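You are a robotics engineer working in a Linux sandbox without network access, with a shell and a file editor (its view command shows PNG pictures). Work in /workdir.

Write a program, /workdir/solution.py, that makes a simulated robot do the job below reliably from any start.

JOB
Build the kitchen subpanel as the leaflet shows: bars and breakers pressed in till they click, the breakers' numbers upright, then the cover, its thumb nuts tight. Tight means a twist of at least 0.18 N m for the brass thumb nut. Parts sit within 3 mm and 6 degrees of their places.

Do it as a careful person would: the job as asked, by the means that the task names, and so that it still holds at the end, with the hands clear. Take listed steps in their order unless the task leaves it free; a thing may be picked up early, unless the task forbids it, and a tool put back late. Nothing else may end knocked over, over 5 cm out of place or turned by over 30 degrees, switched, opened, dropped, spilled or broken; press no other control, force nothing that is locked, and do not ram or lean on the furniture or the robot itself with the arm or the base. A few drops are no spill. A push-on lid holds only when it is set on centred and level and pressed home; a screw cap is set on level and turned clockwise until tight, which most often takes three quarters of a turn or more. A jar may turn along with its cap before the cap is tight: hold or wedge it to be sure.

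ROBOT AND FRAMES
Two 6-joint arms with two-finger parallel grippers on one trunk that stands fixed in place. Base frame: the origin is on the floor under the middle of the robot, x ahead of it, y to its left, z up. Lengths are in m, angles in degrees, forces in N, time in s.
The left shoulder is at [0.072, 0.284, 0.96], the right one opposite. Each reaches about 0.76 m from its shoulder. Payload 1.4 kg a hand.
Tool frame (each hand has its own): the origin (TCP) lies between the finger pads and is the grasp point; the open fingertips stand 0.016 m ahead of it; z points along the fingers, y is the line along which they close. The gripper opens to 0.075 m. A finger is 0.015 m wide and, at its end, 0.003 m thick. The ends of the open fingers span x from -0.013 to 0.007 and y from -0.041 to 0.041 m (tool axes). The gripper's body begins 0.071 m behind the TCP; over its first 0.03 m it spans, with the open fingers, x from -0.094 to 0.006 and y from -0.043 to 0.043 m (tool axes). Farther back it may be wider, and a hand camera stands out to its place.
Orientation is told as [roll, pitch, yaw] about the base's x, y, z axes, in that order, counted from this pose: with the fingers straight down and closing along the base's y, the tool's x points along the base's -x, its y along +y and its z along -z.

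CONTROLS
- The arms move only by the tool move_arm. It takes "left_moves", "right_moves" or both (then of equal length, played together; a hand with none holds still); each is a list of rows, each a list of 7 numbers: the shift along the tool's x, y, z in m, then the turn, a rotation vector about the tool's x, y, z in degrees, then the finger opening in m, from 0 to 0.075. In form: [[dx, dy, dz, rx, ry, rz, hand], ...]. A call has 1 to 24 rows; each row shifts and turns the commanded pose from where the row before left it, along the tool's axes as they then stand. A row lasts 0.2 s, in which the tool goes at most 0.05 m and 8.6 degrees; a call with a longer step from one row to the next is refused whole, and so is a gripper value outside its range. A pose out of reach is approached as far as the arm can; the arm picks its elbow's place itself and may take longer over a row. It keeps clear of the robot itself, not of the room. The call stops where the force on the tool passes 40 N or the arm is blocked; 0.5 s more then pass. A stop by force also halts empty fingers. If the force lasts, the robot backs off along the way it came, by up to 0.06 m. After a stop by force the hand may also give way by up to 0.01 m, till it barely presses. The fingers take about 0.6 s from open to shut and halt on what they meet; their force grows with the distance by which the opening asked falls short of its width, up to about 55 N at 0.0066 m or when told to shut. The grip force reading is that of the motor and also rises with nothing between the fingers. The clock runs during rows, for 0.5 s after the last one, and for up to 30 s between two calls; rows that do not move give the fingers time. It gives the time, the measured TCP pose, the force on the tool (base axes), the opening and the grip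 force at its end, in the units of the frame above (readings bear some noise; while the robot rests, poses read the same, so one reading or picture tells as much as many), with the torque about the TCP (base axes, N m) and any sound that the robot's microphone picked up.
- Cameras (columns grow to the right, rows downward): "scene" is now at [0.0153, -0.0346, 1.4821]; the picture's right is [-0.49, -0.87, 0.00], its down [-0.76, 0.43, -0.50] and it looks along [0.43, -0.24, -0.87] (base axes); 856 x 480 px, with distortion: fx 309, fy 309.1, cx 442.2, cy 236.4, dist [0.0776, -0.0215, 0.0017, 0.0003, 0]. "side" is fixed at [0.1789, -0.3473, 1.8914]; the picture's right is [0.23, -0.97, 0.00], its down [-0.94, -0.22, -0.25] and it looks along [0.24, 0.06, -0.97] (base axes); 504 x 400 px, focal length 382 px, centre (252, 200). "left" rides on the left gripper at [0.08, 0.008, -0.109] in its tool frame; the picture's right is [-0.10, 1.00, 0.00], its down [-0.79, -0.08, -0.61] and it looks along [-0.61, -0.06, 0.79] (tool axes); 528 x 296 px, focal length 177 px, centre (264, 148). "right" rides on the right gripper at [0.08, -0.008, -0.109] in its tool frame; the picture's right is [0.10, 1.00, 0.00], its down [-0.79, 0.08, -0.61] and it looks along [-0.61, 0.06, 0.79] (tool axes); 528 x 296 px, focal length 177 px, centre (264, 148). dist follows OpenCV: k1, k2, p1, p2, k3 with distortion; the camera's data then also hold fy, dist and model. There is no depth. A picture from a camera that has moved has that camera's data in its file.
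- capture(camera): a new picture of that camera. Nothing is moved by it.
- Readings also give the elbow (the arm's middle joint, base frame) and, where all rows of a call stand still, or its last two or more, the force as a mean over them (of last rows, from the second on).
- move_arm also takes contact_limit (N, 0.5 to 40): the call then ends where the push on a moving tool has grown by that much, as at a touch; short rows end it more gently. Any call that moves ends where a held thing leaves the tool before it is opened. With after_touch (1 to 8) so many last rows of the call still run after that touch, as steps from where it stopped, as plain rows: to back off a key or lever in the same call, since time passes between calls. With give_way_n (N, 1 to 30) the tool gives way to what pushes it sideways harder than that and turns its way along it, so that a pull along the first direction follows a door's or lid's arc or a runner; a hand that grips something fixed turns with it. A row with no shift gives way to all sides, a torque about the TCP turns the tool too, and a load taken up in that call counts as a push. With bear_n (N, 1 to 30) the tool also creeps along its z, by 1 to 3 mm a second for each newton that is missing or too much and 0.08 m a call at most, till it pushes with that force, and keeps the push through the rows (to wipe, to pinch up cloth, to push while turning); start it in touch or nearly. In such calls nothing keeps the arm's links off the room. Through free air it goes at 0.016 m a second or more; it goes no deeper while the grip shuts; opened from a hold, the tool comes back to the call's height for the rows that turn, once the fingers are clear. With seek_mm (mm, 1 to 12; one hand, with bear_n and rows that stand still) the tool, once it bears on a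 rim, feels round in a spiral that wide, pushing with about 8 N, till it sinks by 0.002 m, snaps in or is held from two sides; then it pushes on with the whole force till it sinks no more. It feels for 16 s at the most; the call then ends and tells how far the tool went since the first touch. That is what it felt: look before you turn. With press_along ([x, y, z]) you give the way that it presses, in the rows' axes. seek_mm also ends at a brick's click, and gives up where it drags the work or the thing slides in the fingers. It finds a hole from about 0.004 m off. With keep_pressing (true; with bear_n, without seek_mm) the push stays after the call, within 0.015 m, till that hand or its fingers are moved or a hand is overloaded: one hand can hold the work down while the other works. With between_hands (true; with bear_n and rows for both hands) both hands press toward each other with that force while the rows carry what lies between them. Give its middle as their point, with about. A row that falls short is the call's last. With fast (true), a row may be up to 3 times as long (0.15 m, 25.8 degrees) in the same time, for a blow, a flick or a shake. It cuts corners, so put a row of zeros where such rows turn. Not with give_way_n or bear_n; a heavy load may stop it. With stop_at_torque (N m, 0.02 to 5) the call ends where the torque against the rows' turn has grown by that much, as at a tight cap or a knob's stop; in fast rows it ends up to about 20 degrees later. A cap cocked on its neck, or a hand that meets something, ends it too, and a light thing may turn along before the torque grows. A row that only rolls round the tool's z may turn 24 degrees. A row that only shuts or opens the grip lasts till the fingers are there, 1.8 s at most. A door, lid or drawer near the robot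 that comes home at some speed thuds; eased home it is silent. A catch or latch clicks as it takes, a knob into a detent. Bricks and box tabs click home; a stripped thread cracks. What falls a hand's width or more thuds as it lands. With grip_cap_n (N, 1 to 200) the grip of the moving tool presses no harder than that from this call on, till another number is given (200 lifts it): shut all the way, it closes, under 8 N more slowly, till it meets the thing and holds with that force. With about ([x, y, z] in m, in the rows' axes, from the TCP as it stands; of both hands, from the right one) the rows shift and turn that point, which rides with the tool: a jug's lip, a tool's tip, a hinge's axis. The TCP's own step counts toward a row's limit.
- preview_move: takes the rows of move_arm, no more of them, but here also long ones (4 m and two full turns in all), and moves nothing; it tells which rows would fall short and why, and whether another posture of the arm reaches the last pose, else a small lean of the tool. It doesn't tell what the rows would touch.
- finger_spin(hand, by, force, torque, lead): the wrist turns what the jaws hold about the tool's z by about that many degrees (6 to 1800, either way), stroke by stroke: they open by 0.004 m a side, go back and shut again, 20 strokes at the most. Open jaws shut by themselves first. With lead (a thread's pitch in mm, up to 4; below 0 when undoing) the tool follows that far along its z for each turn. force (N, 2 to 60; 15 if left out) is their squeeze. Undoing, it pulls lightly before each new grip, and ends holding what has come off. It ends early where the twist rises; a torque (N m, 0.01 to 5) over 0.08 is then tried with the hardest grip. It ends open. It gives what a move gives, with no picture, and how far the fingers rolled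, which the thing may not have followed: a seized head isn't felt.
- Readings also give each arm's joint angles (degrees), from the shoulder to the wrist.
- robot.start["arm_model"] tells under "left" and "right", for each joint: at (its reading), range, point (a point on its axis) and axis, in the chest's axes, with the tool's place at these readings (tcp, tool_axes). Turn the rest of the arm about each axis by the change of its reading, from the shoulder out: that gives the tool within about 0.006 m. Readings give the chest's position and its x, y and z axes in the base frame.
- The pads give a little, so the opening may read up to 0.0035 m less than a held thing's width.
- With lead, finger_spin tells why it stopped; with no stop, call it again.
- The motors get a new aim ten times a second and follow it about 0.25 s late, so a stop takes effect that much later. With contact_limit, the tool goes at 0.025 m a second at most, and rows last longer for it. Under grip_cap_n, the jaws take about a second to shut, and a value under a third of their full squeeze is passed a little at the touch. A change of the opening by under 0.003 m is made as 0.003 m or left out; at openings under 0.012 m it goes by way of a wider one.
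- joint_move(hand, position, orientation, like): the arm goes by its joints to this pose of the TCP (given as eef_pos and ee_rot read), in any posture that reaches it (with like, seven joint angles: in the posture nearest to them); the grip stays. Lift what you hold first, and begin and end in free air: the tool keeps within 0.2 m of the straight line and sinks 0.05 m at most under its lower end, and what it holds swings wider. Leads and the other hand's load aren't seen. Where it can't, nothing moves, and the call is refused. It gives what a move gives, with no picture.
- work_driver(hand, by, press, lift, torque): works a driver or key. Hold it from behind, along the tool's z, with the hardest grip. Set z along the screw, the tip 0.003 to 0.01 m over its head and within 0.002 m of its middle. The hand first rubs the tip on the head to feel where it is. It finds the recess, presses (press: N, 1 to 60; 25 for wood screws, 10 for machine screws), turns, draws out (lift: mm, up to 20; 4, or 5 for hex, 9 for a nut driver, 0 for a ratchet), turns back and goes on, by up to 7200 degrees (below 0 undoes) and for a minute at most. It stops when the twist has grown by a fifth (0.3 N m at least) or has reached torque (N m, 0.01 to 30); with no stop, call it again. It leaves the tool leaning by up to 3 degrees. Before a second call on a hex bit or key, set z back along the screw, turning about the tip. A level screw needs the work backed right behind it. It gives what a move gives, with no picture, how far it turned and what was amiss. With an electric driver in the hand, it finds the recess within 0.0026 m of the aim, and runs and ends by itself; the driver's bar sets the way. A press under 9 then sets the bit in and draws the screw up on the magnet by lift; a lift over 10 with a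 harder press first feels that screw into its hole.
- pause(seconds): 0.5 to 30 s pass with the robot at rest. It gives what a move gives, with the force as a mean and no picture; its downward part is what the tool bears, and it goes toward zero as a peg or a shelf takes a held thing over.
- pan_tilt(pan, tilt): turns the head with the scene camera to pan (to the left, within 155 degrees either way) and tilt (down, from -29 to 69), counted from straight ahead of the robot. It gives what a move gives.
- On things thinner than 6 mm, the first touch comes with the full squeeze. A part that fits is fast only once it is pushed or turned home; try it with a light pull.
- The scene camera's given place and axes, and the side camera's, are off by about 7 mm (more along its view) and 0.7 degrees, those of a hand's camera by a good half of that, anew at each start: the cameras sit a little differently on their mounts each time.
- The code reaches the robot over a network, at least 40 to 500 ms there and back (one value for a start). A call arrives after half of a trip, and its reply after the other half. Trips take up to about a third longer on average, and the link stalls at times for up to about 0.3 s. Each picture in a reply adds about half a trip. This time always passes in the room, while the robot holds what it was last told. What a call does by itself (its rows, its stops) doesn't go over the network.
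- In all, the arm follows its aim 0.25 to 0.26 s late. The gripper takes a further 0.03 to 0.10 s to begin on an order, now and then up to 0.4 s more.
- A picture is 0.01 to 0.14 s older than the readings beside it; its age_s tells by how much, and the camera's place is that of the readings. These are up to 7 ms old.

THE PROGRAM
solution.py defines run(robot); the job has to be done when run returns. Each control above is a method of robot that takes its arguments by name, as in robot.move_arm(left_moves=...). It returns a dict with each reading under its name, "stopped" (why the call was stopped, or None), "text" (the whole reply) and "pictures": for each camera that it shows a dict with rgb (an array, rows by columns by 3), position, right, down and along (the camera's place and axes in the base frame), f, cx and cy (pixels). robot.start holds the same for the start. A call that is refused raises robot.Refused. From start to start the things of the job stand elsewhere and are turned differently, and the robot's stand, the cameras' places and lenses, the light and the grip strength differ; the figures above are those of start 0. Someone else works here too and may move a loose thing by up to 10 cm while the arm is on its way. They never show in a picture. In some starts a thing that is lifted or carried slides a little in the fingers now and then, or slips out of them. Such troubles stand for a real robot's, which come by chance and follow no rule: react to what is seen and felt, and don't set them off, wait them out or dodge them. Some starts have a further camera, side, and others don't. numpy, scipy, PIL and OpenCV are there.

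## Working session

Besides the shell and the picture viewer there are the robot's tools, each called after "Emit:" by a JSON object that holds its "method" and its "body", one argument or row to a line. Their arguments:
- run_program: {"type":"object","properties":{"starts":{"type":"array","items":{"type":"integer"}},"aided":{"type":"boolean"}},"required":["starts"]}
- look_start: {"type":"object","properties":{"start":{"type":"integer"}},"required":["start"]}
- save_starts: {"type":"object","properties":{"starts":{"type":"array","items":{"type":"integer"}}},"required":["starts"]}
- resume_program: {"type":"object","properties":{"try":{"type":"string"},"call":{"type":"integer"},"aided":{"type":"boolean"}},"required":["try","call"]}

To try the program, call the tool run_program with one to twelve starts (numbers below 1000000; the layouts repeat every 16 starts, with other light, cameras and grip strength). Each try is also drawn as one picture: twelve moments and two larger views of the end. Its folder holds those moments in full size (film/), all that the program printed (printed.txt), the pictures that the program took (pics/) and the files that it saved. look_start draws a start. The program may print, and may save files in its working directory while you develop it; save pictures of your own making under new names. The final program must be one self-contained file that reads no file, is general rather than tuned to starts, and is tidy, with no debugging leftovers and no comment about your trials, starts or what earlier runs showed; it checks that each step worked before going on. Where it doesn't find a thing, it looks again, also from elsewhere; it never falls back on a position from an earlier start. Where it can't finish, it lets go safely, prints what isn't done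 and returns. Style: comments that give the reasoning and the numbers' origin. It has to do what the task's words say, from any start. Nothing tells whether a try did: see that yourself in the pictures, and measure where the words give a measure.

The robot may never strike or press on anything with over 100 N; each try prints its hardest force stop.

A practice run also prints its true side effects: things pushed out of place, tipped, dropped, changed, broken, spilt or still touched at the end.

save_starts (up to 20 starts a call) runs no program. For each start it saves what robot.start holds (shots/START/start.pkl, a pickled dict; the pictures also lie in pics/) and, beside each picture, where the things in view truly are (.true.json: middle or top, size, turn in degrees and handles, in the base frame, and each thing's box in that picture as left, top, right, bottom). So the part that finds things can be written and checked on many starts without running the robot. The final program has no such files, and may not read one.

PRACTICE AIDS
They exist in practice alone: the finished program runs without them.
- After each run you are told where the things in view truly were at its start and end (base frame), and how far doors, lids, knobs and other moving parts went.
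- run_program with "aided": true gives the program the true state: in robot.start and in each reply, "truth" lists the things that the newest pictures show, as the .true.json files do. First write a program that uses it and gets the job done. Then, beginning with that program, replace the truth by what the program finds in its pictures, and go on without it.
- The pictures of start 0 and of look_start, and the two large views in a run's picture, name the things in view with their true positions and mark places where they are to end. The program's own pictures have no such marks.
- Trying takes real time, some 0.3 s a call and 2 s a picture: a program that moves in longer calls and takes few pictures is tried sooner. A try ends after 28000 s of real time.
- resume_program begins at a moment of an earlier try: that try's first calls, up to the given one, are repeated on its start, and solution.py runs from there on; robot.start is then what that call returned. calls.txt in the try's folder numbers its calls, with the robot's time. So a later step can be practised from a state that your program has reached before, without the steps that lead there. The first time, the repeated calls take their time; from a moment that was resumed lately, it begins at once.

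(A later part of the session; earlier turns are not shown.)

```bash
cd /workdir; ls; cat cfg.json; wc -l src/*.py; sed -n 1,340p src/work.py
```

```text
__pycache__
ba0.py
boxfits.pkl
boxfits2.pkl
boxfits3.pkl
brkviews.pkl
build.py
cfg.json
cl.py
data
dev.py
e42.py
ed.py
ev.py
exs.py
fin.py
fitbox.py
fitbrk.py
h1.npy
h2.npy
heard.py
heldset.py
mkclose.py
mkdata.py
mkheld.py
mkheld2.py
mkheld3.py
mkheld4.py
mkw.py
mm.py
mont.py
mounts.pkl
mx.py
nn.py
nuts.py
o1
o2
pics
pl.py
pops.py
prs.py
prstat.py
q1.py
q2.py
q3.py
runs
shots
slips.py
sol_drag.py
sol_main.py
sol_nut.py
sol_nut2.py
sol_press.py
sol_t.py
solution.py
src
src_v1
src_v2
src_v3
src_v4
src_v5
src_v6
src_v7
src_v8
src_v9
src_v9b
st.py
st2.py
start0
t1.py
t2.py
t3.py
t_kin.py
tdet.py
tdet8.py
tex.py
tfar.py
tft.py
theld.py
theld4.py
tin.py
top.py
tplan.py
tpress.py
tr.py
tri.pkl
tw.py
tw2.py
up.py
v
vdet.py
zoom.py
{"seats":[0,1,2,3,4,5,6,7,8,9,10,11,12,13,14,15,16],"stop":2,"minutes":90}
   247 src/arm.py
    45 src/cam.py
   153 src/cell.py
   158 src/colours.py
    60 src/devlog.py
   151 src/edges.py
    69 src/explore.py
    91 src/grips.py
    59 src/hand.py
   116 src/kin.py
    64 src/lab.py
    51 src/parts.py
   274 src/plan.py
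   133 src/room.py
   298 src/search.py
   126 src/shapes.py
    20 src/tap.py
   698 src/work.py
  2813 total
from plan import *


def widest(cell, thing, tools, width, most=0.02):
    """The widest opening, up to most beyond the thing's width, at which the gripper keeps clear at these poses."""
    openings = np.minimum(width + np.arange(most, 0.005, -0.002), 0.075)
    gaps = [hand_gap(np.array(tools), opening, cell.solids(thing)[1:]).min() for opening in openings]
    return openings[np.argmax(np.minimum(gaps, 0.004) + 0.3 * openings)]


def approach(cell, thing, T, width, opening):
    """The pose just clear of a thing from which the gripper has the most room on its way to the grasp T."""
    ways = np.array([mix * np.array([0, 0, 1]) - (1 - mix) * T[:3, 2] for mix in (1, 0.67, 0.33, 0)])
    ways = pose(ways[:, None] / np.linalg.norm(ways, axis=1)[:, None, None] * np.arange(0.004, 0.041, 0.004)[:, None]) @ T
    way = max(ways, key=lambda tools: np.minimum(hand_gap(tools, opening, cell.solids()[1:]), 0.008).sum())
    clear = hand_gap(way, max(width - 0.008, 0), [(thing.kind.blocks, thing.T)]) > 0.006
    return way[max(clear.argmax(), 2) if clear.any() else -1]


def look_closely(cell, arm, thing):
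    """Brings the map of a thing and its neighbours, and the tool's place among them, up to date.

    If the thing isn't there, it is looked for elsewhere, and the answer is False."""
    cam = arm.picture()
    snap(cell, ("close", cell.things.index(thing)))  #dev
    located = cell.locate(arm, cam)
    if not examine(cell, arm, cam, thing) and not examine(cell, arm, cam, thing, 0.13):
        cell.phantoms.append((thing.name, thing.middle))
        look_again(cell, arm, thing, thing.middle)
        return False
    if thing.resting:
        # That the thing rests on the bench tells the camera's height and tilt, also where the box is out of sight.
        shapes, things = cell.scene(cam, arm)
        k = things.index(thing)
        fit = Fit(cam, shapes, [k, 0] if located else [k], [k], diagonal(loose(0.002, 0.3), planar(thing.T, 0.003, rad(2))), BENCH, False)
        thing.T = fit.things[k][1]
        arm.believe(cam.T)
        note("close", "located" if located else "", cell.last_locate[0], "%.2f" % cell.last_locate[1], fmt(cell.last_locate[2][:3]), fmt(fit.x[:3] * 1e3))  #dev
    for other in cell.things:
        if other is not thing and other.T is not None and not other.home and np.linalg.norm(other.middle - thing.middle) < 0.13:
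            old = other.T
            fit = cell.refit(arm, cam, other, 0.003, 3)
            if fit.share.max() < 0.45:
                other.T = old
                # A neighbour in good view that doesn't match may lie another way, and so be in the fingers' way.
                if fit.count > 100 and other.name != "cover":
                    examine(cell, arm, cam, other, 0.03)
    return True


def moved(A, B):
    """Whether two poses differ by more than a plan's slack."""
    return np.linalg.norm((A - B)[:3, 3]) > 0.015 or np.linalg.norm((A - B)[:3, :3]) > 0.3


def take(cell, arm, thing, g):
    """Picks a thing up with its grasp number g. Returns False if a look shows that the plan no longer holds."""
    G, width, planned = thing.kind.tools[g], thing.kind.widths[g], thing.T
    arm.grip(widest(cell, thing, [planned @ G], width))
    cell.travel(arm, arm.solve(lookout(planned @ G))[0])
    if not look_closely(cell, arm, thing):
        thing.blame(g, 1.0)
        return False
    thing.T = min(thing.T @ thing.kind.turns, key=lambda T: np.linalg.norm(T - planned))
    T = thing.T @ G
    opening = widest(cell, thing, [T], width)
    if moved(T, planned @ G) or not np.isfinite(strain(*arm.solve(T), 0.5)) or hand_gap(T[None], opening, cell.solids(thing)[1:])[0] < 0:
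        note("replan", fmt(six(inv(planned) @ thing.T)), strain(*arm.solve(T), 0.5))  #dev
        thing.blame(g, 0.2)
        return False
    arm.grip(opening)
    hover = approach(cell, thing, T, width, opening)
    arm.line(hover, speed=0.06)
    arm.settle(hover, 0.0018, PAD, tries=3)
    arm.line(T, speed=0.04)
    if arm.settle(T, 0.0018, PAD, 0.8) < 0.005:
        arm.grip(0)
    note("gripped", fmt(six(inv(T) @ arm.tool())), "w %.1f of %.1f, open %.0f" % (arm.width * 1e3, width * 1e3, opening * 1e3), fmt((hover - T)[:3, 3] * 1e3, 0))  #dev
    # The pads give by up to 3.5 mm.
    if not -0.005 < arm.width - width < 0.002:
        arm.grip(opening)
        arm.line(hover, lookout(T))
        thing.lead = 0.0
        raise Setback("the fingers missed")
    # The pads have turned and pushed the thing's faces into line with their own.
    off = inv(T) @ arm.tool()
    cell.held, cell.origin, arm.load = thing, thing.T if thing.resting else None, arm.width
    cell.grasp = cell.anchor = G @ pose(off[:3, 3] * (1, 0, 1), rot(1, logm(off[:3, :3])[1]))
    cell.down, cell.slid = -T[2, :3], False
    arm.line(up(arm.tool(), 0.03))
    return True


def drag(cell, thing, after, start, end):
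    """Draws a thing over the bench with the shut fingertips on its top, from start to end, towards the pose after."""
    planned = thing.T
    cost, arm, tools, tip = drag_hand(cell, np.linspace(start, end, 3), cell.solids(thing))
    note("drag", thing.name, "%.1f" % cost, arm.hand, fmt(start[:2] * 1e3, 0), fmt((end - start)[:2] * 1e3, 0))  #dev
    arm.grip(0)
    cell.travel(arm, arm.solve(lookout(tools[0]))[0])
    if not look_closely(cell, arm, thing):
        return
    thing.T = min(thing.T @ thing.kind.turns, key=lambda T: np.linalg.norm(T - planned))
    if moved(thing.T, planned):
        return
    shift = pose(apply(thing.T @ inv(planned), start) - start)
    tools, thing.pulled = shift @ tools, thing.pulled + 1
    # Pads grip better than the bench does, so a few newtons take the thing along; a two-pole breaker slips at 3 N.
    force, way = 6 if "green" in thing.name else 4, (end - start) / np.linalg.norm(end - start)
    arm.settle(arm.over(tools[0], 0.008, tip), 0.002, tip, turn=0.01)
    arm.push((0, 0, -force), tip, arm.lower(tools[0], tip))
    arm.line(*tools[1:], speed=0.04, touch=True, bend=arm.bend(force * (0.5 * way - (0, 0, 1)), tip))
    thing.T = shift @ after
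    arm.relax()
    arm.line(up(arm.tool(), 0.02), lookout(arm.tool()))
    look_closely(cell, arm, thing)


def watch(cell, arm, T):
    """Looks at the held thing and the box. Returns the thing's shift and turn from pose T, and whether it showed."""
    cam = arm.picture()
    snap(cell, "watch")  #dev
    share = refit_held(cell, arm, cam)
    cell.locate(arm, cam)
    miss = offset(T, arm.tool() @ inv(cell.grasp))
    note("watch", mmd(miss), "held %.2f" % share, fmt(six(inv(cell.anchor) @ cell.grasp)), "slid" * cell.slid, cell.last_locate[0], "%.2f" % cell.last_locate[1], truly(cell, cell.held, arm.tool() @ inv(cell.grasp)))  #dev
    cell.scene(cam, arm); show(cell, cam, [cell.held.T], cell.held)  #dev
    return miss, share > 0.1


def align(cell, arm, T, height, within, turn=0.03, tries=5, free=1):
    """Brings the held thing to where it will sink by this height to pose T, by pictures of it and of the box.

    free: 0 for each shift and turn (base axes) that is to be left as it is, since something guides the thing."""
    for k in range(tries + 1):
        hover = arm.over(T @ cell.grasp, height, cell.foot)
        miss, foot = offset(arm.tool(), hover, cell.foot) * free, apply(arm.tool(), cell.foot)
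        hover = pose(foot + miss[:3], expm(miss[3:])) @ pose(-foot) @ arm.tool()
        if k and arm.settle(hover, within, cell.foot, turn=turn, tries=0) < within:
            return
        if k < tries:
            arm.settle(hover, 0.7 * within, cell.foot, turn=turn)
            if not watch(cell, arm, hover @ inv(cell.grasp))[1]:
                raise Setback("the camera doesn't see what the hand holds")


def carry(cell, arm, poses, fees, entry, height):
    """Takes the held thing to about this height over that of the poses which suits the grasp best, and returns the pose."""
    there, solids = None, cell.solids()
    for _ in range(4):
        tools = poses @ cell.grasp
        cost = fees + strain(*arm.solve(tools), 0.5)
        if entry is not None:
            cost += strain(*arm.solve(entry @ tools), 0.3) / 2 + squint(tools, solids)
        some = np.isfinite(cost)
        if some.any():
            cost[some] += tightness([arm], tools[some], np.full(some.sum(), arm.width), solids)[0]
        if not np.isfinite(cost.min()):
            break
        if there is not None and cost[there] < cost.min() + 1.5:
            return poses[there]
        there = cost.argmin()
        note("carry to", there, "%.1f" % cost[there])  #dev
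        goal = arm.solve(arm.over(tools[there], height, cell.foot))[0]
        cell.travel(arm, goal, detour(cell, arm, goal))
        watch(cell, arm, poses[there])
    raise Setback("the grasp doesn't suit the place")


def touch_down(cell, arm, T, force):
    """Lowers the held thing to pose T and lets it bear with a force. Returns its shift and turn from T."""
    joints = arm.lower(T @ cell.grasp, cell.foot)
    pre = offset(T, arm.tool() @ inv(cell.grasp))  #dev
    arm.push((0, 0, -force), cell.foot, joints)
    mid = offset(T, arm.tool() @ inv(cell.grasp))  #dev
    arm.relax()
    note("down", mmd(pre), mmd(mid), mmd(offset(T, arm.tool() @ inv(cell.grasp))))  #dev
    return offset(T, arm.tool() @ inv(cell.grasp))


def let_go(cell, arm, T):
    """Opens the fingers on the held thing, which comes to rest at T, and draws the hand away."""
    thing, tool, width = cell.held, arm.tool(), arm.width + 0.001
    opening = widest(cell, thing, [tool], width, 0.014)
    cell.held, thing.T = None, T
    arm.grip(opening)
    arm.line(approach(cell, thing, tool, width, opening), lookout(tool), speed=0.06)


def put_down(cell, arm, T):
    """Sets the held thing on the bench: at pose T, or elsewhere if there is none or the way it is held doesn't allow that."""
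    thing = cell.held
    stops, tolls = stops_for(cell, thing)
    # Held so that it can't be set on any face, it is let go with its lowest corner, or the fingers', just over the bench.
    tools = pose(stops[::7, None, :3, 3], rot(2, rad([-60, 0, 60])) @ rot(1, rad(-30)) @ DOWN).reshape(-1, 4, 4)
    balls = cell.balls(arm)
    tools[:, 2, 3] += BENCH + 0.002 - (apply(tools, balls[:, :3])[..., 2] - balls[:, 3]).min(1)
    if T is not None:
        stops, tolls = np.concatenate([[T], stops]), np.r_[0, 4 + tolls + np.linalg.norm(stops - T, axis=(1, 2))]
    T = carry(cell, arm, np.concatenate([stops, tools @ inv(cell.grasp)]), np.r_[tolls, np.full(len(tools), 30)], None, 0.03)
    arm.settle(arm.over(T @ cell.grasp, 0.012, cell.foot), 0.003, cell.foot, turn=0.06)
    let_go(cell, arm, pose(touch_down(cell, arm, T, 2.0)[:3] * (1, 1, 0)) @ T)
    if not thing.resting:
        look_again(cell, arm, thing, thing.middle)


def fingertips(cell, thing, S):
    """The arm, opening, tool pose and point between the fingertips that press hardest on a part in its seat S.

    The tips stand side by side along the box, and the hand leans about that line, so both bear and the part can't tip.
    The wrist sets the limit, so the push should slant away from the arm: from the part's near side, astride a toggle."""
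    if "bar" in thing.name:
        half, spots = 0.007, [(-0.002, y, 0.024, 0.008) for y in (0, 0.005, -0.005, 0.01, -0.01)]
    else:
        half, spots = 0.0195, [(x, 0, NOSE / 1000, 0.012) for x in (0.001, 0.004, 0.007)]
        spots += [(x, 0, NOSE / 1000, thing.kind.size[1] - 0.007) for x in (-0.005, -0.011)]
    yaws, leans, points = (v.ravel() for v in np.mgrid[-30:31:5, -70:31:2, :len(spots)])
    R, spots, openings = S[:3, :3] @ rot(2, rad(yaws)) @ rot(1, rad(leans)) @ DOWN, np.array(spots)[points, :3], np.array(spots)[points, 3]
    low = FINGERS[((R @ FINGERS[:, :3].T)[:, 2] - FINGERS[:, 3]).argmin(1)]
    tips = low[:, :3] * (1, 0, 1) - low[:, 3:4] * R[:, 2]
    tools, ways, options = pose(apply(S, spots) - (R @ tips[..., None])[..., 0], R), -spots / spots[:, 2:] @ S[:3, :3].T, []
    # A slanting push loses some of its force to the seat's walls; both tips have to stand on the part's top.
    fees = crowding(hand_gap(up(tools, 0.004), openings, cell.solids()) + 0.001) + 3 * np.linalg.norm(ways[:, :2], axis=1)
    fees[np.abs(spots[:, 0]) + (openings / 2 + 0.001) * np.abs(np.sin(rad(yaws))) > half - 0.002] = np.inf
    for arm in cell.arms:
        joints, spare = arm.solve(tools)
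        bends = np.abs(ways[:, None] @ jacobian(arm.hand, joints, tips)[:, :3] / STIFFNESS)[:, 0]
        cost = strain(joints, spare) + 500 * bends.max(1) + 100 * bends.sum(1) + 200 * bends[:, 4:].sum(1) + np.where(spare > 0.011, 0, 9)
        options += zip(cost + fees, [arm] * len(R), openings, tools, tips)
    note("fingertip cost %.1f" % min(o[0] for o in options), fmt(spots[np.argmin([o[0] for o in options]) % len(R)] * 1e3, 0), yaws[np.argmin([o[0] for o in options]) % len(R)])  #dev
    cost, *best = min(options, key=lambda option: option[0])
    if not np.isfinite(cost):
        raise Setback("no room to press it")
    return best


def force_home(cell, arm, thing, S, tip, joints):
    """Presses harder and harder from these joint readings, till one more latch holds. Returns whether that came about.

    The push has to aim at the middle of the part's foot. Its line is uncertain, so its aim sweeps across that."""
    latched, way = cell.robot.latched, S[:3, 3] - apply(arm.tool(), tip)
    outward, along = np.array([np.cos(joints[0]), np.sin(joints[0]), 0]), S[:3, thing.kind.size[:2].argmax()]
    across = np.cross(along, (0, 0, min(thing.kind.size.min() / 4, 0.0055)))
    sweep = np.array([(0, 0), (0, 1), (0, -1), (1, -1), (1, 1), (0, 0)]) @ (0.005 * np.sign(along @ outward) * along, across)
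    for share, wide in ((0.5, 1), (0.8, 1), (1, 1), (1, 1.5)):
        # The joints' friction turns the push outward by about 4 degrees.
        ways = (way + wide * sweep) / -way[2] - 0.07 * outward
        # At 11.5 degrees of bend in a joint the arm stops as blocked, and at 40 N by force.
        most = ways * np.minimum(rad(10.3) / np.abs(arm.bend(ways, tip)).max(1, keepdims=True), 30)
        with contextlib.suppress(Stopped):
            arm.push([*share * most, 0.2 * most[0]], tip, joints, 0.07)
        slid = (apply(arm.tool(), tip) - S[:3, 3] + way)[:2]
        note("press", "%.1f" % (share * -most[0, 2]), fmt(way * 1e3, 0), fmt(slid * 1e3), fmt(share * -most[:5, 2], 0), arm.reply["stopped"], "snap" * (cell.robot.latched > latched))  #dev
        if cell.robot.latched > latched or np.linalg.norm(slid) > 0.01:
            break
    return cell.robot.latched > latched


def press(cell, thing, S):
    """Presses a part into its seat S with the fingertips on its top. Returns whether it has clicked."""
    thing.T = S
    arm, opening, T, tip = fingertips(cell, thing, S)
    arm.grip(opening)
    cell.travel(arm, arm.solve(arm.over(T, 0.025, tip))[0])
    cam = arm.picture()
    snap(cell, ("press", cell.things.index(thing)))  #dev
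    cell.locate(arm, cam)
    claim(cell, cam, thing)
    # A bar that stands on its pocket's rim looks much like one in it, since its screws repeat every 10 mm.
    starts = [S @ pose((0, y, abs(y) / 4)) for y in (0, 0.007, -0.007)] if "bar" in thing.name else lookalikes(thing, [S], cam)
    for shift, turn in ((0.002, 2), (0.005, 4)):
        poses, merits, borne = judge(cell, arm, cam, thing, starts, shift, turn)
        best = merits.argmax()
        note("seated", fmt(six(inv(S) @ poses[best])), *[fmt(v, 2) for v in cell.last_judge[::2]], borne[best], arm.hand, "lean %.0f" % np.degrees(np.arccos(-T[2, 2])), truly(cell, thing, poses[best]))  #dev
        if borne[best]:
            break
    show(cell, cam, [poses[best]], thing)  #dev
    thing.T = poses[best] if borne[best] else None
    if thing.T is None or not on_seat(thing, S, 2.5):
        return False
    # A hard landing may have been enough.
    if cell.robot.latched > len(cell.clicked):
        return True
    along, start = S[:3, thing.kind.size[:2].argmax()], pose(offset(S, thing.T, apply(inv(S) @ T, tip))[:3]) @ T
    miss = offset(S, thing.T)[:3] @ along - LOOKS_FARTHER * ("breaker" in thing.name)
    arm.settle(arm.over(start, 0.011, tip), 0.0012, tip, turn=0.01)
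    joints = arm.lower(start, tip)
    arm.push((0, 0, -4), tip, joints)
    # Tips that stop high have landed on the toggle.
    before, ready = arm.tool(), offset(start, arm.tool(), tip)[2] < 0.004
    note("landed", mmd(offset(start, arm.tool(), tip)))  #dev
    if ready and abs(miss) > 0.0028:
        # A part that far off may stand on the funnel's rim, and would shoot away: it is first drawn along under a light push.
        arm.push(-4.5 * np.sign(miss) * along - (0, 0, 6), tip, joints)
        arm.push((0, 0, -4), tip, joints)
        note("drawn %.1f" % (offset(before, arm.tool(), tip)[:3] @ along * 1e3))  #dev
        if abs(offset(before, arm.tool(), tip)[:3] @ along) > 0.002:
            thing.T, ready = S, False
    clicked = ready and force_home(cell, arm, thing, S, tip, joints)
    arm.relax()
    arm.line(up(arm.tool(), 0.025))
    return clicked


def fit_bar(cell, arm, thing, S):
    goal = carry(cell, arm, *goals_for(cell, thing.name, S), 0.025)
    # Tilted, it is drawn against the pocket's near wall, or its far edge would fall on the funnel.
    tilted = goal[2, 2] < 0.999
    bearing = (0, 0, -3.5) - 2 * tilted * S[:3, 0]
    for _ in range(3):
        align(cell, arm, goal, 0.012, 0.0015, thing.kind.size[1] / 2.4, 3)
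        joints, ends = arm.lower(goal @ cell.grasp, cell.foot), []
        # The bar is worked to and fro along its length. In the pocket it then moves only by what the arm gives.
        for forces in ((0, 4), (-4,), (4,), (0,)):
            arm.push(bearing + np.outer(forces, S[:3, 1]), cell.foot, joints, 0.04)
            ends.append(apply(arm.tool(), cell.foot) @ S[:3, 1])
        arm.relax()
        note("worked", fmt((np.array(ends) - S[:3, 3] @ S[:3, 1]) * 1e3))  #dev
        # The pocket's funnel takes each end of the bar from 3.2 mm off.
        miss = watch(cell, arm, goal)[0]
        across = abs(miss[0] - 0.001 * tilted) + abs(miss[5]) * thing.kind.size[1] / 2
        if ends[2] - ends[1] < 0.0085 and abs(ends[2] - ends[0]) < 0.0035 and across < 0.0035 and np.abs(miss[1:3]).max() < 0.007:
            return let_go(cell, arm, S)
        arm.line(arm.over(goal @ cell.grasp, 0.014, cell.foot))
    raise Setback("the bar doesn't find its pocket")


def slip_between(cell, arm, S, side):
    """Two neighbours leave a breaker 0.8 mm a side. So it goes in rolled: low edge first, then sliding down one of them."""
    low, toward = apply(inv(cell.grasp), (0, side * 0.0123, 0)), side * S[:3, 1]
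    for _ in range(4):
        start = rolled(S, side, 0.004, 7, 0.004)
        align(cell, arm, start, 0.017, 0.0015, 0.04, 3)
        arm.lower(start @ cell.grasp, low)
        note("edge down", fmt(six(inv(start) @ arm.tool() @ inv(cell.grasp))))  #dev
        if offset(start @ cell.grasp, arm.tool(), low)[2] < 0.0035:
            arm.line(rolled(S, side, 0.006, 7) @ cell.grasp, speed=0.01, touch=True, bend=arm.bend(2 * toward - (0, 0, 0.5), low))
            note("edge across", fmt(six(inv(rolled(S, side, 0.006, 7)) @ arm.tool() @ inv(cell.grasp))))  #dev
            arm.line(*[rolled(S, side, *step) @ cell.grasp for step in ((0.009, 2.5), (0.02, 2), (0.028, 1))], speed=0.02, touch=True,
                     bend=arm.bend(toward - (0, 0, 1), low))
```

```bash
cd /workdir; sed -n 340,700p src/work.py
```

```text
                     bend=arm.bend(toward - (0, 0, 1), low))
            note("between", mmd(offset(rolled(S, side, 0.028, 1), arm.tool() @ inv(cell.grasp))))  #dev
            if offset(rolled(S, side, 0.028, 1) @ cell.grasp, arm.tool(), low)[2] < 0.007:
                return
        arm.line(arm.over(start @ cell.grasp, 0.02, low), speed=0.05)
    raise Setback("the breaker doesn't get between its neighbours")


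def fit_breaker(cell, arm, thing, S):
    sides, seen = neighbours(cell, S, thing.kind.size[1]), S @ pose((LOOKS_FARTHER, 0, 0))
    carry(cell, arm, *goals_for(cell, thing.name, S), 0.06 if sides else 0.03)
    if len(sides) == 2:
        slip_between(cell, arm, seen, sides[0])
    elif sides:
        beside = seen @ pose((0, -0.007 * sides[0], 0.025)) @ cell.grasp
        arm.line(up(beside, 0.047))
        arm.settle(up(beside, 0.047), 0.003, cell.foot, tries=2)
        arm.line(beside, speed=0.05)
    # Over a neighbour the fingers can't go all the way down: from there the breaker slides.
    solids = cell.solids()
    height = next((h for h in np.arange(0, 0.03, 0.001) if hand_gap(up(seen, h)[None] @ cell.grasp, arm.width + 0.008, solids)[0] > 0.001), 0.03)
    # Two neighbours guide it sideways, and would be levered out if it were moved against them.
    end, free = up(seen, height), np.array([1, 0, 1, 0, 1, 0]) if len(sides) == 2 else np.ones(6)
    for _ in range(4):
        align(cell, arm, end, 0.008 if sides else 0.022, 0.0013, 0.02, 3, free)
        if height > 0.004:
            arm.lower(end @ cell.grasp, cell.foot)
        else:
            touch_down(cell, arm, end, 2.0)
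        # The tray's funnel takes the breaker from 3.2 mm off, less what the picture is out by.
        miss = watch(cell, arm, end)[0] * free
        if abs(miss[0]) < 0.002 and abs(miss[1]) < 0.003 and miss[2] < 0.005:
            return let_go(cell, arm, S)
    raise Setback("the breaker doesn't find its place")


def fit_cover(cell, arm, thing, S):
    carry(cell, arm, *goals_for(cell, thing.name, S), 0.045)
    top, angles = up(S, (STUD_TIP - RIM) / 1000), np.arange(0, 4.1 * np.pi, np.pi / 6)
    for _ in range(4):
        align(cell, arm, top, 0.01, 0.0012, 0.12, 4)
        note("aligned", mmd(offset(top, arm.tool() @ inv(cell.grasp))))  #dev
        for radius in (0, 0.002, 0.004):
            if radius:
                # It rests on a stud's tip: it feels round under a light push, till the hole comes by.
                spiral = np.c_[np.cos(angles), np.sin(angles), 0 * angles] * np.linspace(radius - 0.002, radius, len(angles))[:, None]
                arm.line(*pose(spiral) @ up(top, -0.003) @ cell.grasp, speed=0.012, touch=True, bend=arm.bend((0, 0, -1), cell.foot))
                note("spiral", radius, mmd(offset(top, arm.tool() @ inv(cell.grasp))))  #dev
            elif touch_down(cell, arm, up(top, -0.004), 1.0)[2] > 0.0045:
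                continue
            if offset(top, arm.tool() @ inv(cell.grasp))[2] < -0.0015:
                arm.line(S @ cell.grasp, speed=0.02, touch=True, bend=arm.bend((0, 0, -1), cell.foot))
                if watch(cell, arm, S)[0][2] < 0.0045:
                    return let_go(cell, arm, S)
        arm.line(up(arm.tool(), 0.008), arm.over(top @ cell.grasp, 0.015, cell.foot), speed=0.04)
        watch(cell, arm, top)
    raise Setback("the cover doesn't find its studs")


def check_cover(cell, thing, S):
    """Looks from both sides whether the cover lies on the box's rim."""
    misses = []
    for arm, y in zip(cell.arms, (0.1, -0.1)):
        for cam in hand_view(cell, arm, (-0.03, y, 0.06), (-0.2, y, 0.2)):
            thing.T = S
            if cell.locate(arm, cam) and cell.refit(arm, cam, thing, 0.002, 1, 2).share.max() > 0.4:
                misses.append(np.linalg.norm(offset(S, thing.T, (-0.03, y, 0))[:3]))
            note("cover", fmt(six(inv(S) @ thing.T)), fmt(cell.last_locate[3:], 2), misses, truly(cell, thing, thing.T))  #dev
            show(cell, cam, [thing.T], thing)  #dev
    thing.T = S if np.mean(misses or 1) < 0.003 else None
    return thing.T is not None


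def best_stroke(cell, thing, S):
    """The arm and the tool poses of the longest clockwise stroke round a stud, the hand leaning about its closing axis."""
    grasps = thing.kind.tools[thing.kind.tools[:, 1, 1] > 0]
    tools = up(S, 0.002) @ pose(R=rot(2, -rad(np.arange(0, 360, 5)))) @ grasps[:, None]
    flat, solids, options = tools.reshape(-1, 4, 4), cell.solids(thing), []
    gap = np.minimum(hand_gap(flat, 0.026, solids), hand_gap(flat, 0.044, solids))
    for arm in cell.arms:
        joints, spare = arm.solve(flat)
        cost = np.where((gap > 0.003) & (spare > 0.008), strain(joints, spare, 1.5), np.inf).reshape(len(grasps), -1)
        for row, way in zip(np.tile(cost, 2), np.tile(tools, (1, 2, 1, 1))):
            for first in np.nonzero(np.isinf(row[:-1]) & np.isfinite(row[1:]))[0][:2] + 1:
                count = np.isinf(np.r_[row[first:], np.inf]).argmax()
                options.append((count - row[first:first + count].mean(), arm, way[first:first + count]))
    return max(options, key=lambda option: option[0], default=(0, None, None))[1:]


def nut_height(cell, arm, thing, way):
    """Goes to look at a nut from the start of its stroke. Returns how far it stands over the cover."""
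    S = thing.T
    cell.travel(arm, arm.solve(lookout(way[0]))[0])
    cam = arm.picture()
    cell.locate(arm, cam)
    shapes, things = cell.scene(cam, arm)
    k = things.index(thing)
    fit = Fit(cam, shapes, [k], [k], diagonal(np.zeros((6, 0)), np.diag([0.0003, 0.0003, 0.005, 0.005, 0.005, 0])), BENCH)
    note("nut height", fmt(fit.x[6:9] * 1e3), "%.2f" % fit.share[k], cell.last_locate[0], "%.2f" % cell.last_locate[1], truly(cell, thing, S))  #dev
    show(cell, cam, [fit.things[k][1]], thing)  #dev
    return fit.x[8]


def stroke(arm, thing, way, squeeze, twist, turning):
    """Grips a nut and turns it along the way till the twist grows by so much. Returns whether it did."""
    arm.grip(0, grip_cap_n=squeeze)
    if not 0.021 < arm.width < 0.028:
        arm.grip(0.044, grip_cap_n=200)
        thing.T, thing.turned = None, 0
        raise Setback("no nut between the fingers")
    start, tight = arm.tool(), False
    try:
        arm.follow(arm.solve(way[1:])[0], touch=True, turning=turning, stop_at_torque=twist)
    except Stopped as stop:
        tight = "torque" in str(stop)
        if not tight:
            raise
    finally:
        note("stroke", squeeze, tight, "w %.1f f %.0f" % (arm.width * 1e3, arm.reply[arm.hand + "_gripper_force"]), "tz %.2f" % arm.reply[arm.hand + "_torque"][2], fmt(six(inv(way[-1]) @ arm.tool())), arm.reply.get("heard"))  #dev
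        k = np.linalg.norm(way - arm.tool(), axis=(1, 2)).argmin()
        thing.turned += 5 * k
        arm.grip(0.044, grip_cap_n=200)
    arm.follow(arm.solve(way[k::-1])[0])
    return tight


def tighten(cell, thing, S):
    """Runs a nut down its stud and tightens it. Returns whether it is tight on the cover."""
    arm, way = best_stroke(cell, thing, S)
    if arm is None:
        return False
    arm.grip(0.044)
    thing.T = S
    before = nut_height(cell, arm, thing, way)
    arm.line(up(way[0], 0.025), up(way[0], THREAD * max(1 - thing.turned / 360 / TURNS, 0)), speed=0.06)
    most, firm, done = thing.turned + 360 * (TURNS + 3), False, False
    while not done and thing.turned < most:
        here = up(way, THREAD * max(1 - thing.turned / 360 / TURNS, 0))
        # Squeezed with 25 N the pads slip at about 0.35 N m, which spares the thread when the nut comes home at speed.
        # Then the full grip and a slow turn have to meet 0.3 N m at once: well over the 0.18 asked for.
        tight = stroke(arm, thing, here[:6], 200, 0.3, 8) if firm else stroke(arm, thing, here, 25, 0.2, 37)
        done, firm = firm and tight, tight
    note("turned", thing.turned, done)  #dev
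    arm.line(up(arm.tool(), 0.025))
    # A nut that binds early stands high. The height seen is off by up to 3 mm, but by the same before and after.
    after = nut_height(cell, arm, thing, way)
    return done and (thing.turned > 180 * TURNS or after < 0.0025 or before - after > 0.003)


def fit_nut(cell, arm, thing, S):
    """The nut takes its stud from 2.5 mm off, but along the line of sight a picture of it is out by up to 7 mm.

    So it is first set on the stud's tip with its hole well aside: the height of that touch tells the error."""
    end = carry(cell, arm, *goals_for(cell, thing.name, S), 0.03)
    depth = (STUD_TIP - RIM - 2) / 1000 - THREAD
    for side in (1, -1, 1):
        sight = (end @ cell.grasp @ arm.mount - end)[:3, 3]
        level = sight * (1, 1, 0) / np.linalg.norm(sight[:2])
        aside = pose(np.cross(level, (0, 0, 0.0055 * side))) @ end
        align(cell, arm, up(aside, depth), 0.012, 0.0012, 0.012, 3)
        error = touch_down(cell, arm, aside, 1.0)[2] - depth
        note("felt %.1f" % (error * 1e3), "elev %.0f" % np.degrees(np.arcsin(sight[2] / np.linalg.norm(sight))))  #dev
        # A nut that has met nothing on its way down has missed the stud, or is on it.
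        for step in (0, 0.003, -0.003) if error > 0.002 - depth else ():
            aim = pose(sight / sight[2] * error + step * level) @ end
            arm.line(up(arm.tool(), 0.006), speed=0.04)
            arm.settle(arm.over(up(aim, depth) @ cell.grasp, 0.005, cell.foot), 0.0006, cell.foot, turn=0.008, tries=5)
            snap(cell, "watch") if D.robot and arm.picture() else 0; note("aim", step, truly(cell, thing, up(end, depth)))  #dev
            if touch_down(cell, arm, aim, 1.0)[2] < depth - 0.0045:
                return let_go(cell, arm, end)
        arm.line(up(arm.tool(), 0.02), speed=0.04)
    raise Setback("the nut doesn't find its stud")


# For each sort of part: how it is brought onto its seat, and how it is made fast there.
METHODS = dict(bar=(fit_bar, press), breaker=(fit_breaker, press), cover=(fit_cover, check_cover), nut=(fit_nut, tighten))


def transfer(cell, thing, steps, S):
    """Carries out a plan's first step. If that is also its last, and there is a seat S, the thing goes onto that."""
    note("plan", thing.name, desc(thing, steps))  #dev
    arm, g, thing.T, goal = steps[0]
    try:
        if take(cell, arm, thing, g):
            if len(steps) > 1 or S is None:
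                put_down(cell, arm, goal)
            else:
                METHODS[thing.name.split()[-1]][0](cell, arm, thing, S)
    except Setback:
        thing.blame(g, 1.5)
        raise


def next_move(cell, things, goals, S=None, spared=()):
    """The move that best helps one of the things towards the goal poses, as a function to call; None if there is none."""
    cost, steps, thing = min(((*plan(cell, t, *goals), t) for t in things), key=lambda option: option[0])
    hardship = effort(cell, thing, thing.T, cell.solids(thing)) if steps else np.inf
    note("next", thing.name, "%.1f %.1f" % (cost, hardship))  #dev
    # A thing that is hard to grasp where it lies is first pulled to a better place.
    for t in things if not steps else [thing] if hardship > 4 else []:
        cost, pull = plan_pull(cell, t) if t.resting and t.name != "cover" else (np.inf, None)
        if cost + t.pulled < hardship:
            return functools.partial(drag, cell, t, *pull)
    if steps:
        return functools.partial(transfer, cell, thing, steps, S)
    # Where neither works, it is hemmed in: that neighbour goes whose absence, with that of the nearer ones, frees it.
    for t in things if len(spared) < 2 else ():
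        others = [o for o in cell.things if o.T is not None and not o.home and o is not t and o not in spared and o.name != "cover"]
        others = sorted(others, key=lambda o: np.linalg.norm(o.middle - t.middle))[:5]
        for k, other in enumerate(others):
            if plan(cell, t, *goals, without=others[:k + 1])[1] or t.resting and plan_pull(cell, t, others[:k + 1])[1]:
                move = next_move(cell, [other], (*stops_for(cell, other, avoid=[(t.middle, 0.2), (other.middle, 0.1)]), None), spared=(*spared, t))
                if move:
                    return move
    return None


def choose(cell, name, S):
    """The next move for a part of this name and its seat S, or None."""
    loose = [t for t in cell.things if t.T is not None and not t.home]
    # What lies behind the box is fetched out first: to get at it, the hand's camera has to dip into the empty box.
    bench, _, *fixed = cell.solids(*loose)
    built = [block("steel", 100, 150, (0, STUD_TIP + 5))], cell.box
    for t in loose:
        if t.name != name and apply(inv(cell.box), t.middle)[0] > 0.1:
            if effort(cell, t, t.T, [bench, built, *fixed]) > effort(cell, t, t.T, [bench, *fixed]) + 4:
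                if move := next_move(cell, [t], (*stops_for(cell, t), None)):
                    return move
    things = [t for t in loose if t.name == name]
    # One that is in the box already would be in another's way.
    things = [t for t in things if not t.resting] or things
    return next_move(cell, things, goals_for(cell, name, S), S) if things else None


def recover(cell):
    """Frees the hand after a setback: what it has lost is looked for, and what it holds is put back."""
    arm, thing, cell.arm.load = cell.arm, cell.held, 0.0
    arm.relax()
    where = arm.tool()
    arm.line(up(where, 0.04), speed=0.06)
    if thing and arm.width < 0.005:
        cell.held = None
        look_again(cell, arm, thing, where[:3, 3])
    elif thing:
        arm.load = arm.width
        put_down(cell, arm, cell.origin)


def on_seat(thing, S, slack=1.0):
    """Whether a thing stands on the seat S, or up its stud, give or take what a picture from afar leaves open."""
    miss = min((offset(S, T) for T in thing.T @ thing.kind.turns), key=lambda miss: np.linalg.norm(miss[3:]))
    return np.linalg.norm(miss / (0.005, 0.005, 0.009, 0.15, 0.15, 0.2)) < slack


def open_seats(cell):
    """The leaflet's parts that are not fitted, each with its seat."""
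    return [(name, cell.box @ S) for name, S in LEAFLET if not any(t.home and np.allclose(t.T, cell.box @ S) for t in cell.things)]


def mend(cell, near):
    """A latch has let go since the work at this place began: presses the likeliest part again."""
    # The part that has just clicked is less likely than its neighbours, and so is one that has been pressed in vain.
    thing = min(cell.clicked, key=lambda t: (np.linalg.norm(t.T[:3, 3] - near) or 0.045) + 0.08 * t.pressed)
    S, thing.pressed = thing.T, thing.pressed + 1
    note("MEND", thing.name, fmt(S[:2, 3] * 1e3, 0))  #dev
    try:
        press(cell, thing, S)
    finally:
        # One that has jumped off its seat is fitted anew; one that merely doesn't show is taken to be there still.
        thing.home = thing.T is None or on_seat(thing, S)
        thing.T = S if thing.home else thing.T


def search_anew(cell, name):
    """Forgets what is known of the loose parts of this name, and looks for them. One that doesn't show keeps its last place."""
    things = [t for t in cell.things if t.name == name and not t.home]
    known = [t.T for t in things]
    for t in things:
        t.T, t.mishaps, t.strayed = None, 0.0, True
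    survey(cell)
    for t, T in zip(things, known):
        if t.T is None and T is not None and all(o.T is None or np.linalg.norm((o.T - T)[:3, 3]) > 0.02 for o in things):
            t.T = T


def install(cell, name, S):
    """Brings a part of this name to its seat S and makes it fast, deciding anew after every move. Returns whether that worked."""
    troubled, done, vain, searches = False, False, 0, 0
    for _ in range(50):
        try:
            if troubled:
                recover(cell)
            troubled = False
            save(cell, name)  #dev
            if done and cell.robot.latched >= len(cell.clicked):
                return True
            if done:
                mend(cell, S[:3, 3])
                continue
            things = [t for t in cell.things if t.name == name and not t.home and t.T is not None]
            thing = next((t for t in things if on_seat(t, S, 2.5)), None)
            # A part that is askew, or has been pressed thrice in vain, is set in afresh if it can be. A nut is never pulled at.
            fresh = not thing or "nut" not in name and (vain > 2 or not on_seat(thing, S))
            if move := fresh and choose(cell, name, S):
                vain = 0
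                move()
            elif thing:
                vain += 1
                done = METHODS[name.split()[-1]][1](cell, thing, S)
                if done:
                    thing.T, thing.home = S, True
                    continue
                note("NOT FAST", name)  #dev
                if thing.T is None:
                    look_again(cell, cell.arm, thing, S[:3, 3])
            elif (searches := searches + 1) < 5:
                note("NO MOVE", name, len(things))  #dev
                search_anew(cell, name)
            if searches == 5 or vain > 9:
                break
        except Setback as setback:
            note("SETBACK", name, setback)  #dev
            troubled = True
    return False


def begin(cell):
    """Finds the box, calibrates both arms on it and finds the parts. Returns whether there is a box."""
    cell.things = [Thing(name) for name in TELLTALE for part, _ in LEAFLET if part == name]
    cams = [find_box(cell)]
    if cell.box is not None:
        for arm in cell.arms:
            cams += cell.calibrate(arm)
        survey(cell, cams)
    return cell.box is not None


def stand_down(cell):
    """Puts down what a hand may still hold, and takes both hands away."""
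    for step in (recover, recover, *[functools.partial(Cell.park, arm=arm) for arm in cell.arms * 2]):
        if cell.held or step is not recover:
            with contextlib.suppress(Setback):
                step(cell)


def run(robot):
    cv2.setNumThreads(1)
    cell = Cell(robot)
    try:
        # A few rounds to spare, for parts that come loose again.
        for _ in range(len(LEAFLET) + 4 if begin(cell) else 0):
            if not open_seats(cell) or not install(cell, *open_seats(cell)[0]):
                break
    except Setback as setback:
        print("Stopped:", setback)
    stand_down(cell)
    left = [name for name, _ in (LEAFLET if cell.box is None else open_seats(cell))]
    left += ["a bar or breaker has come loose"] * (cell.robot.latched < len(cell.clicked))
    print("Not done: " + ", ".join(left) if left else "The subpanel is built.")
```

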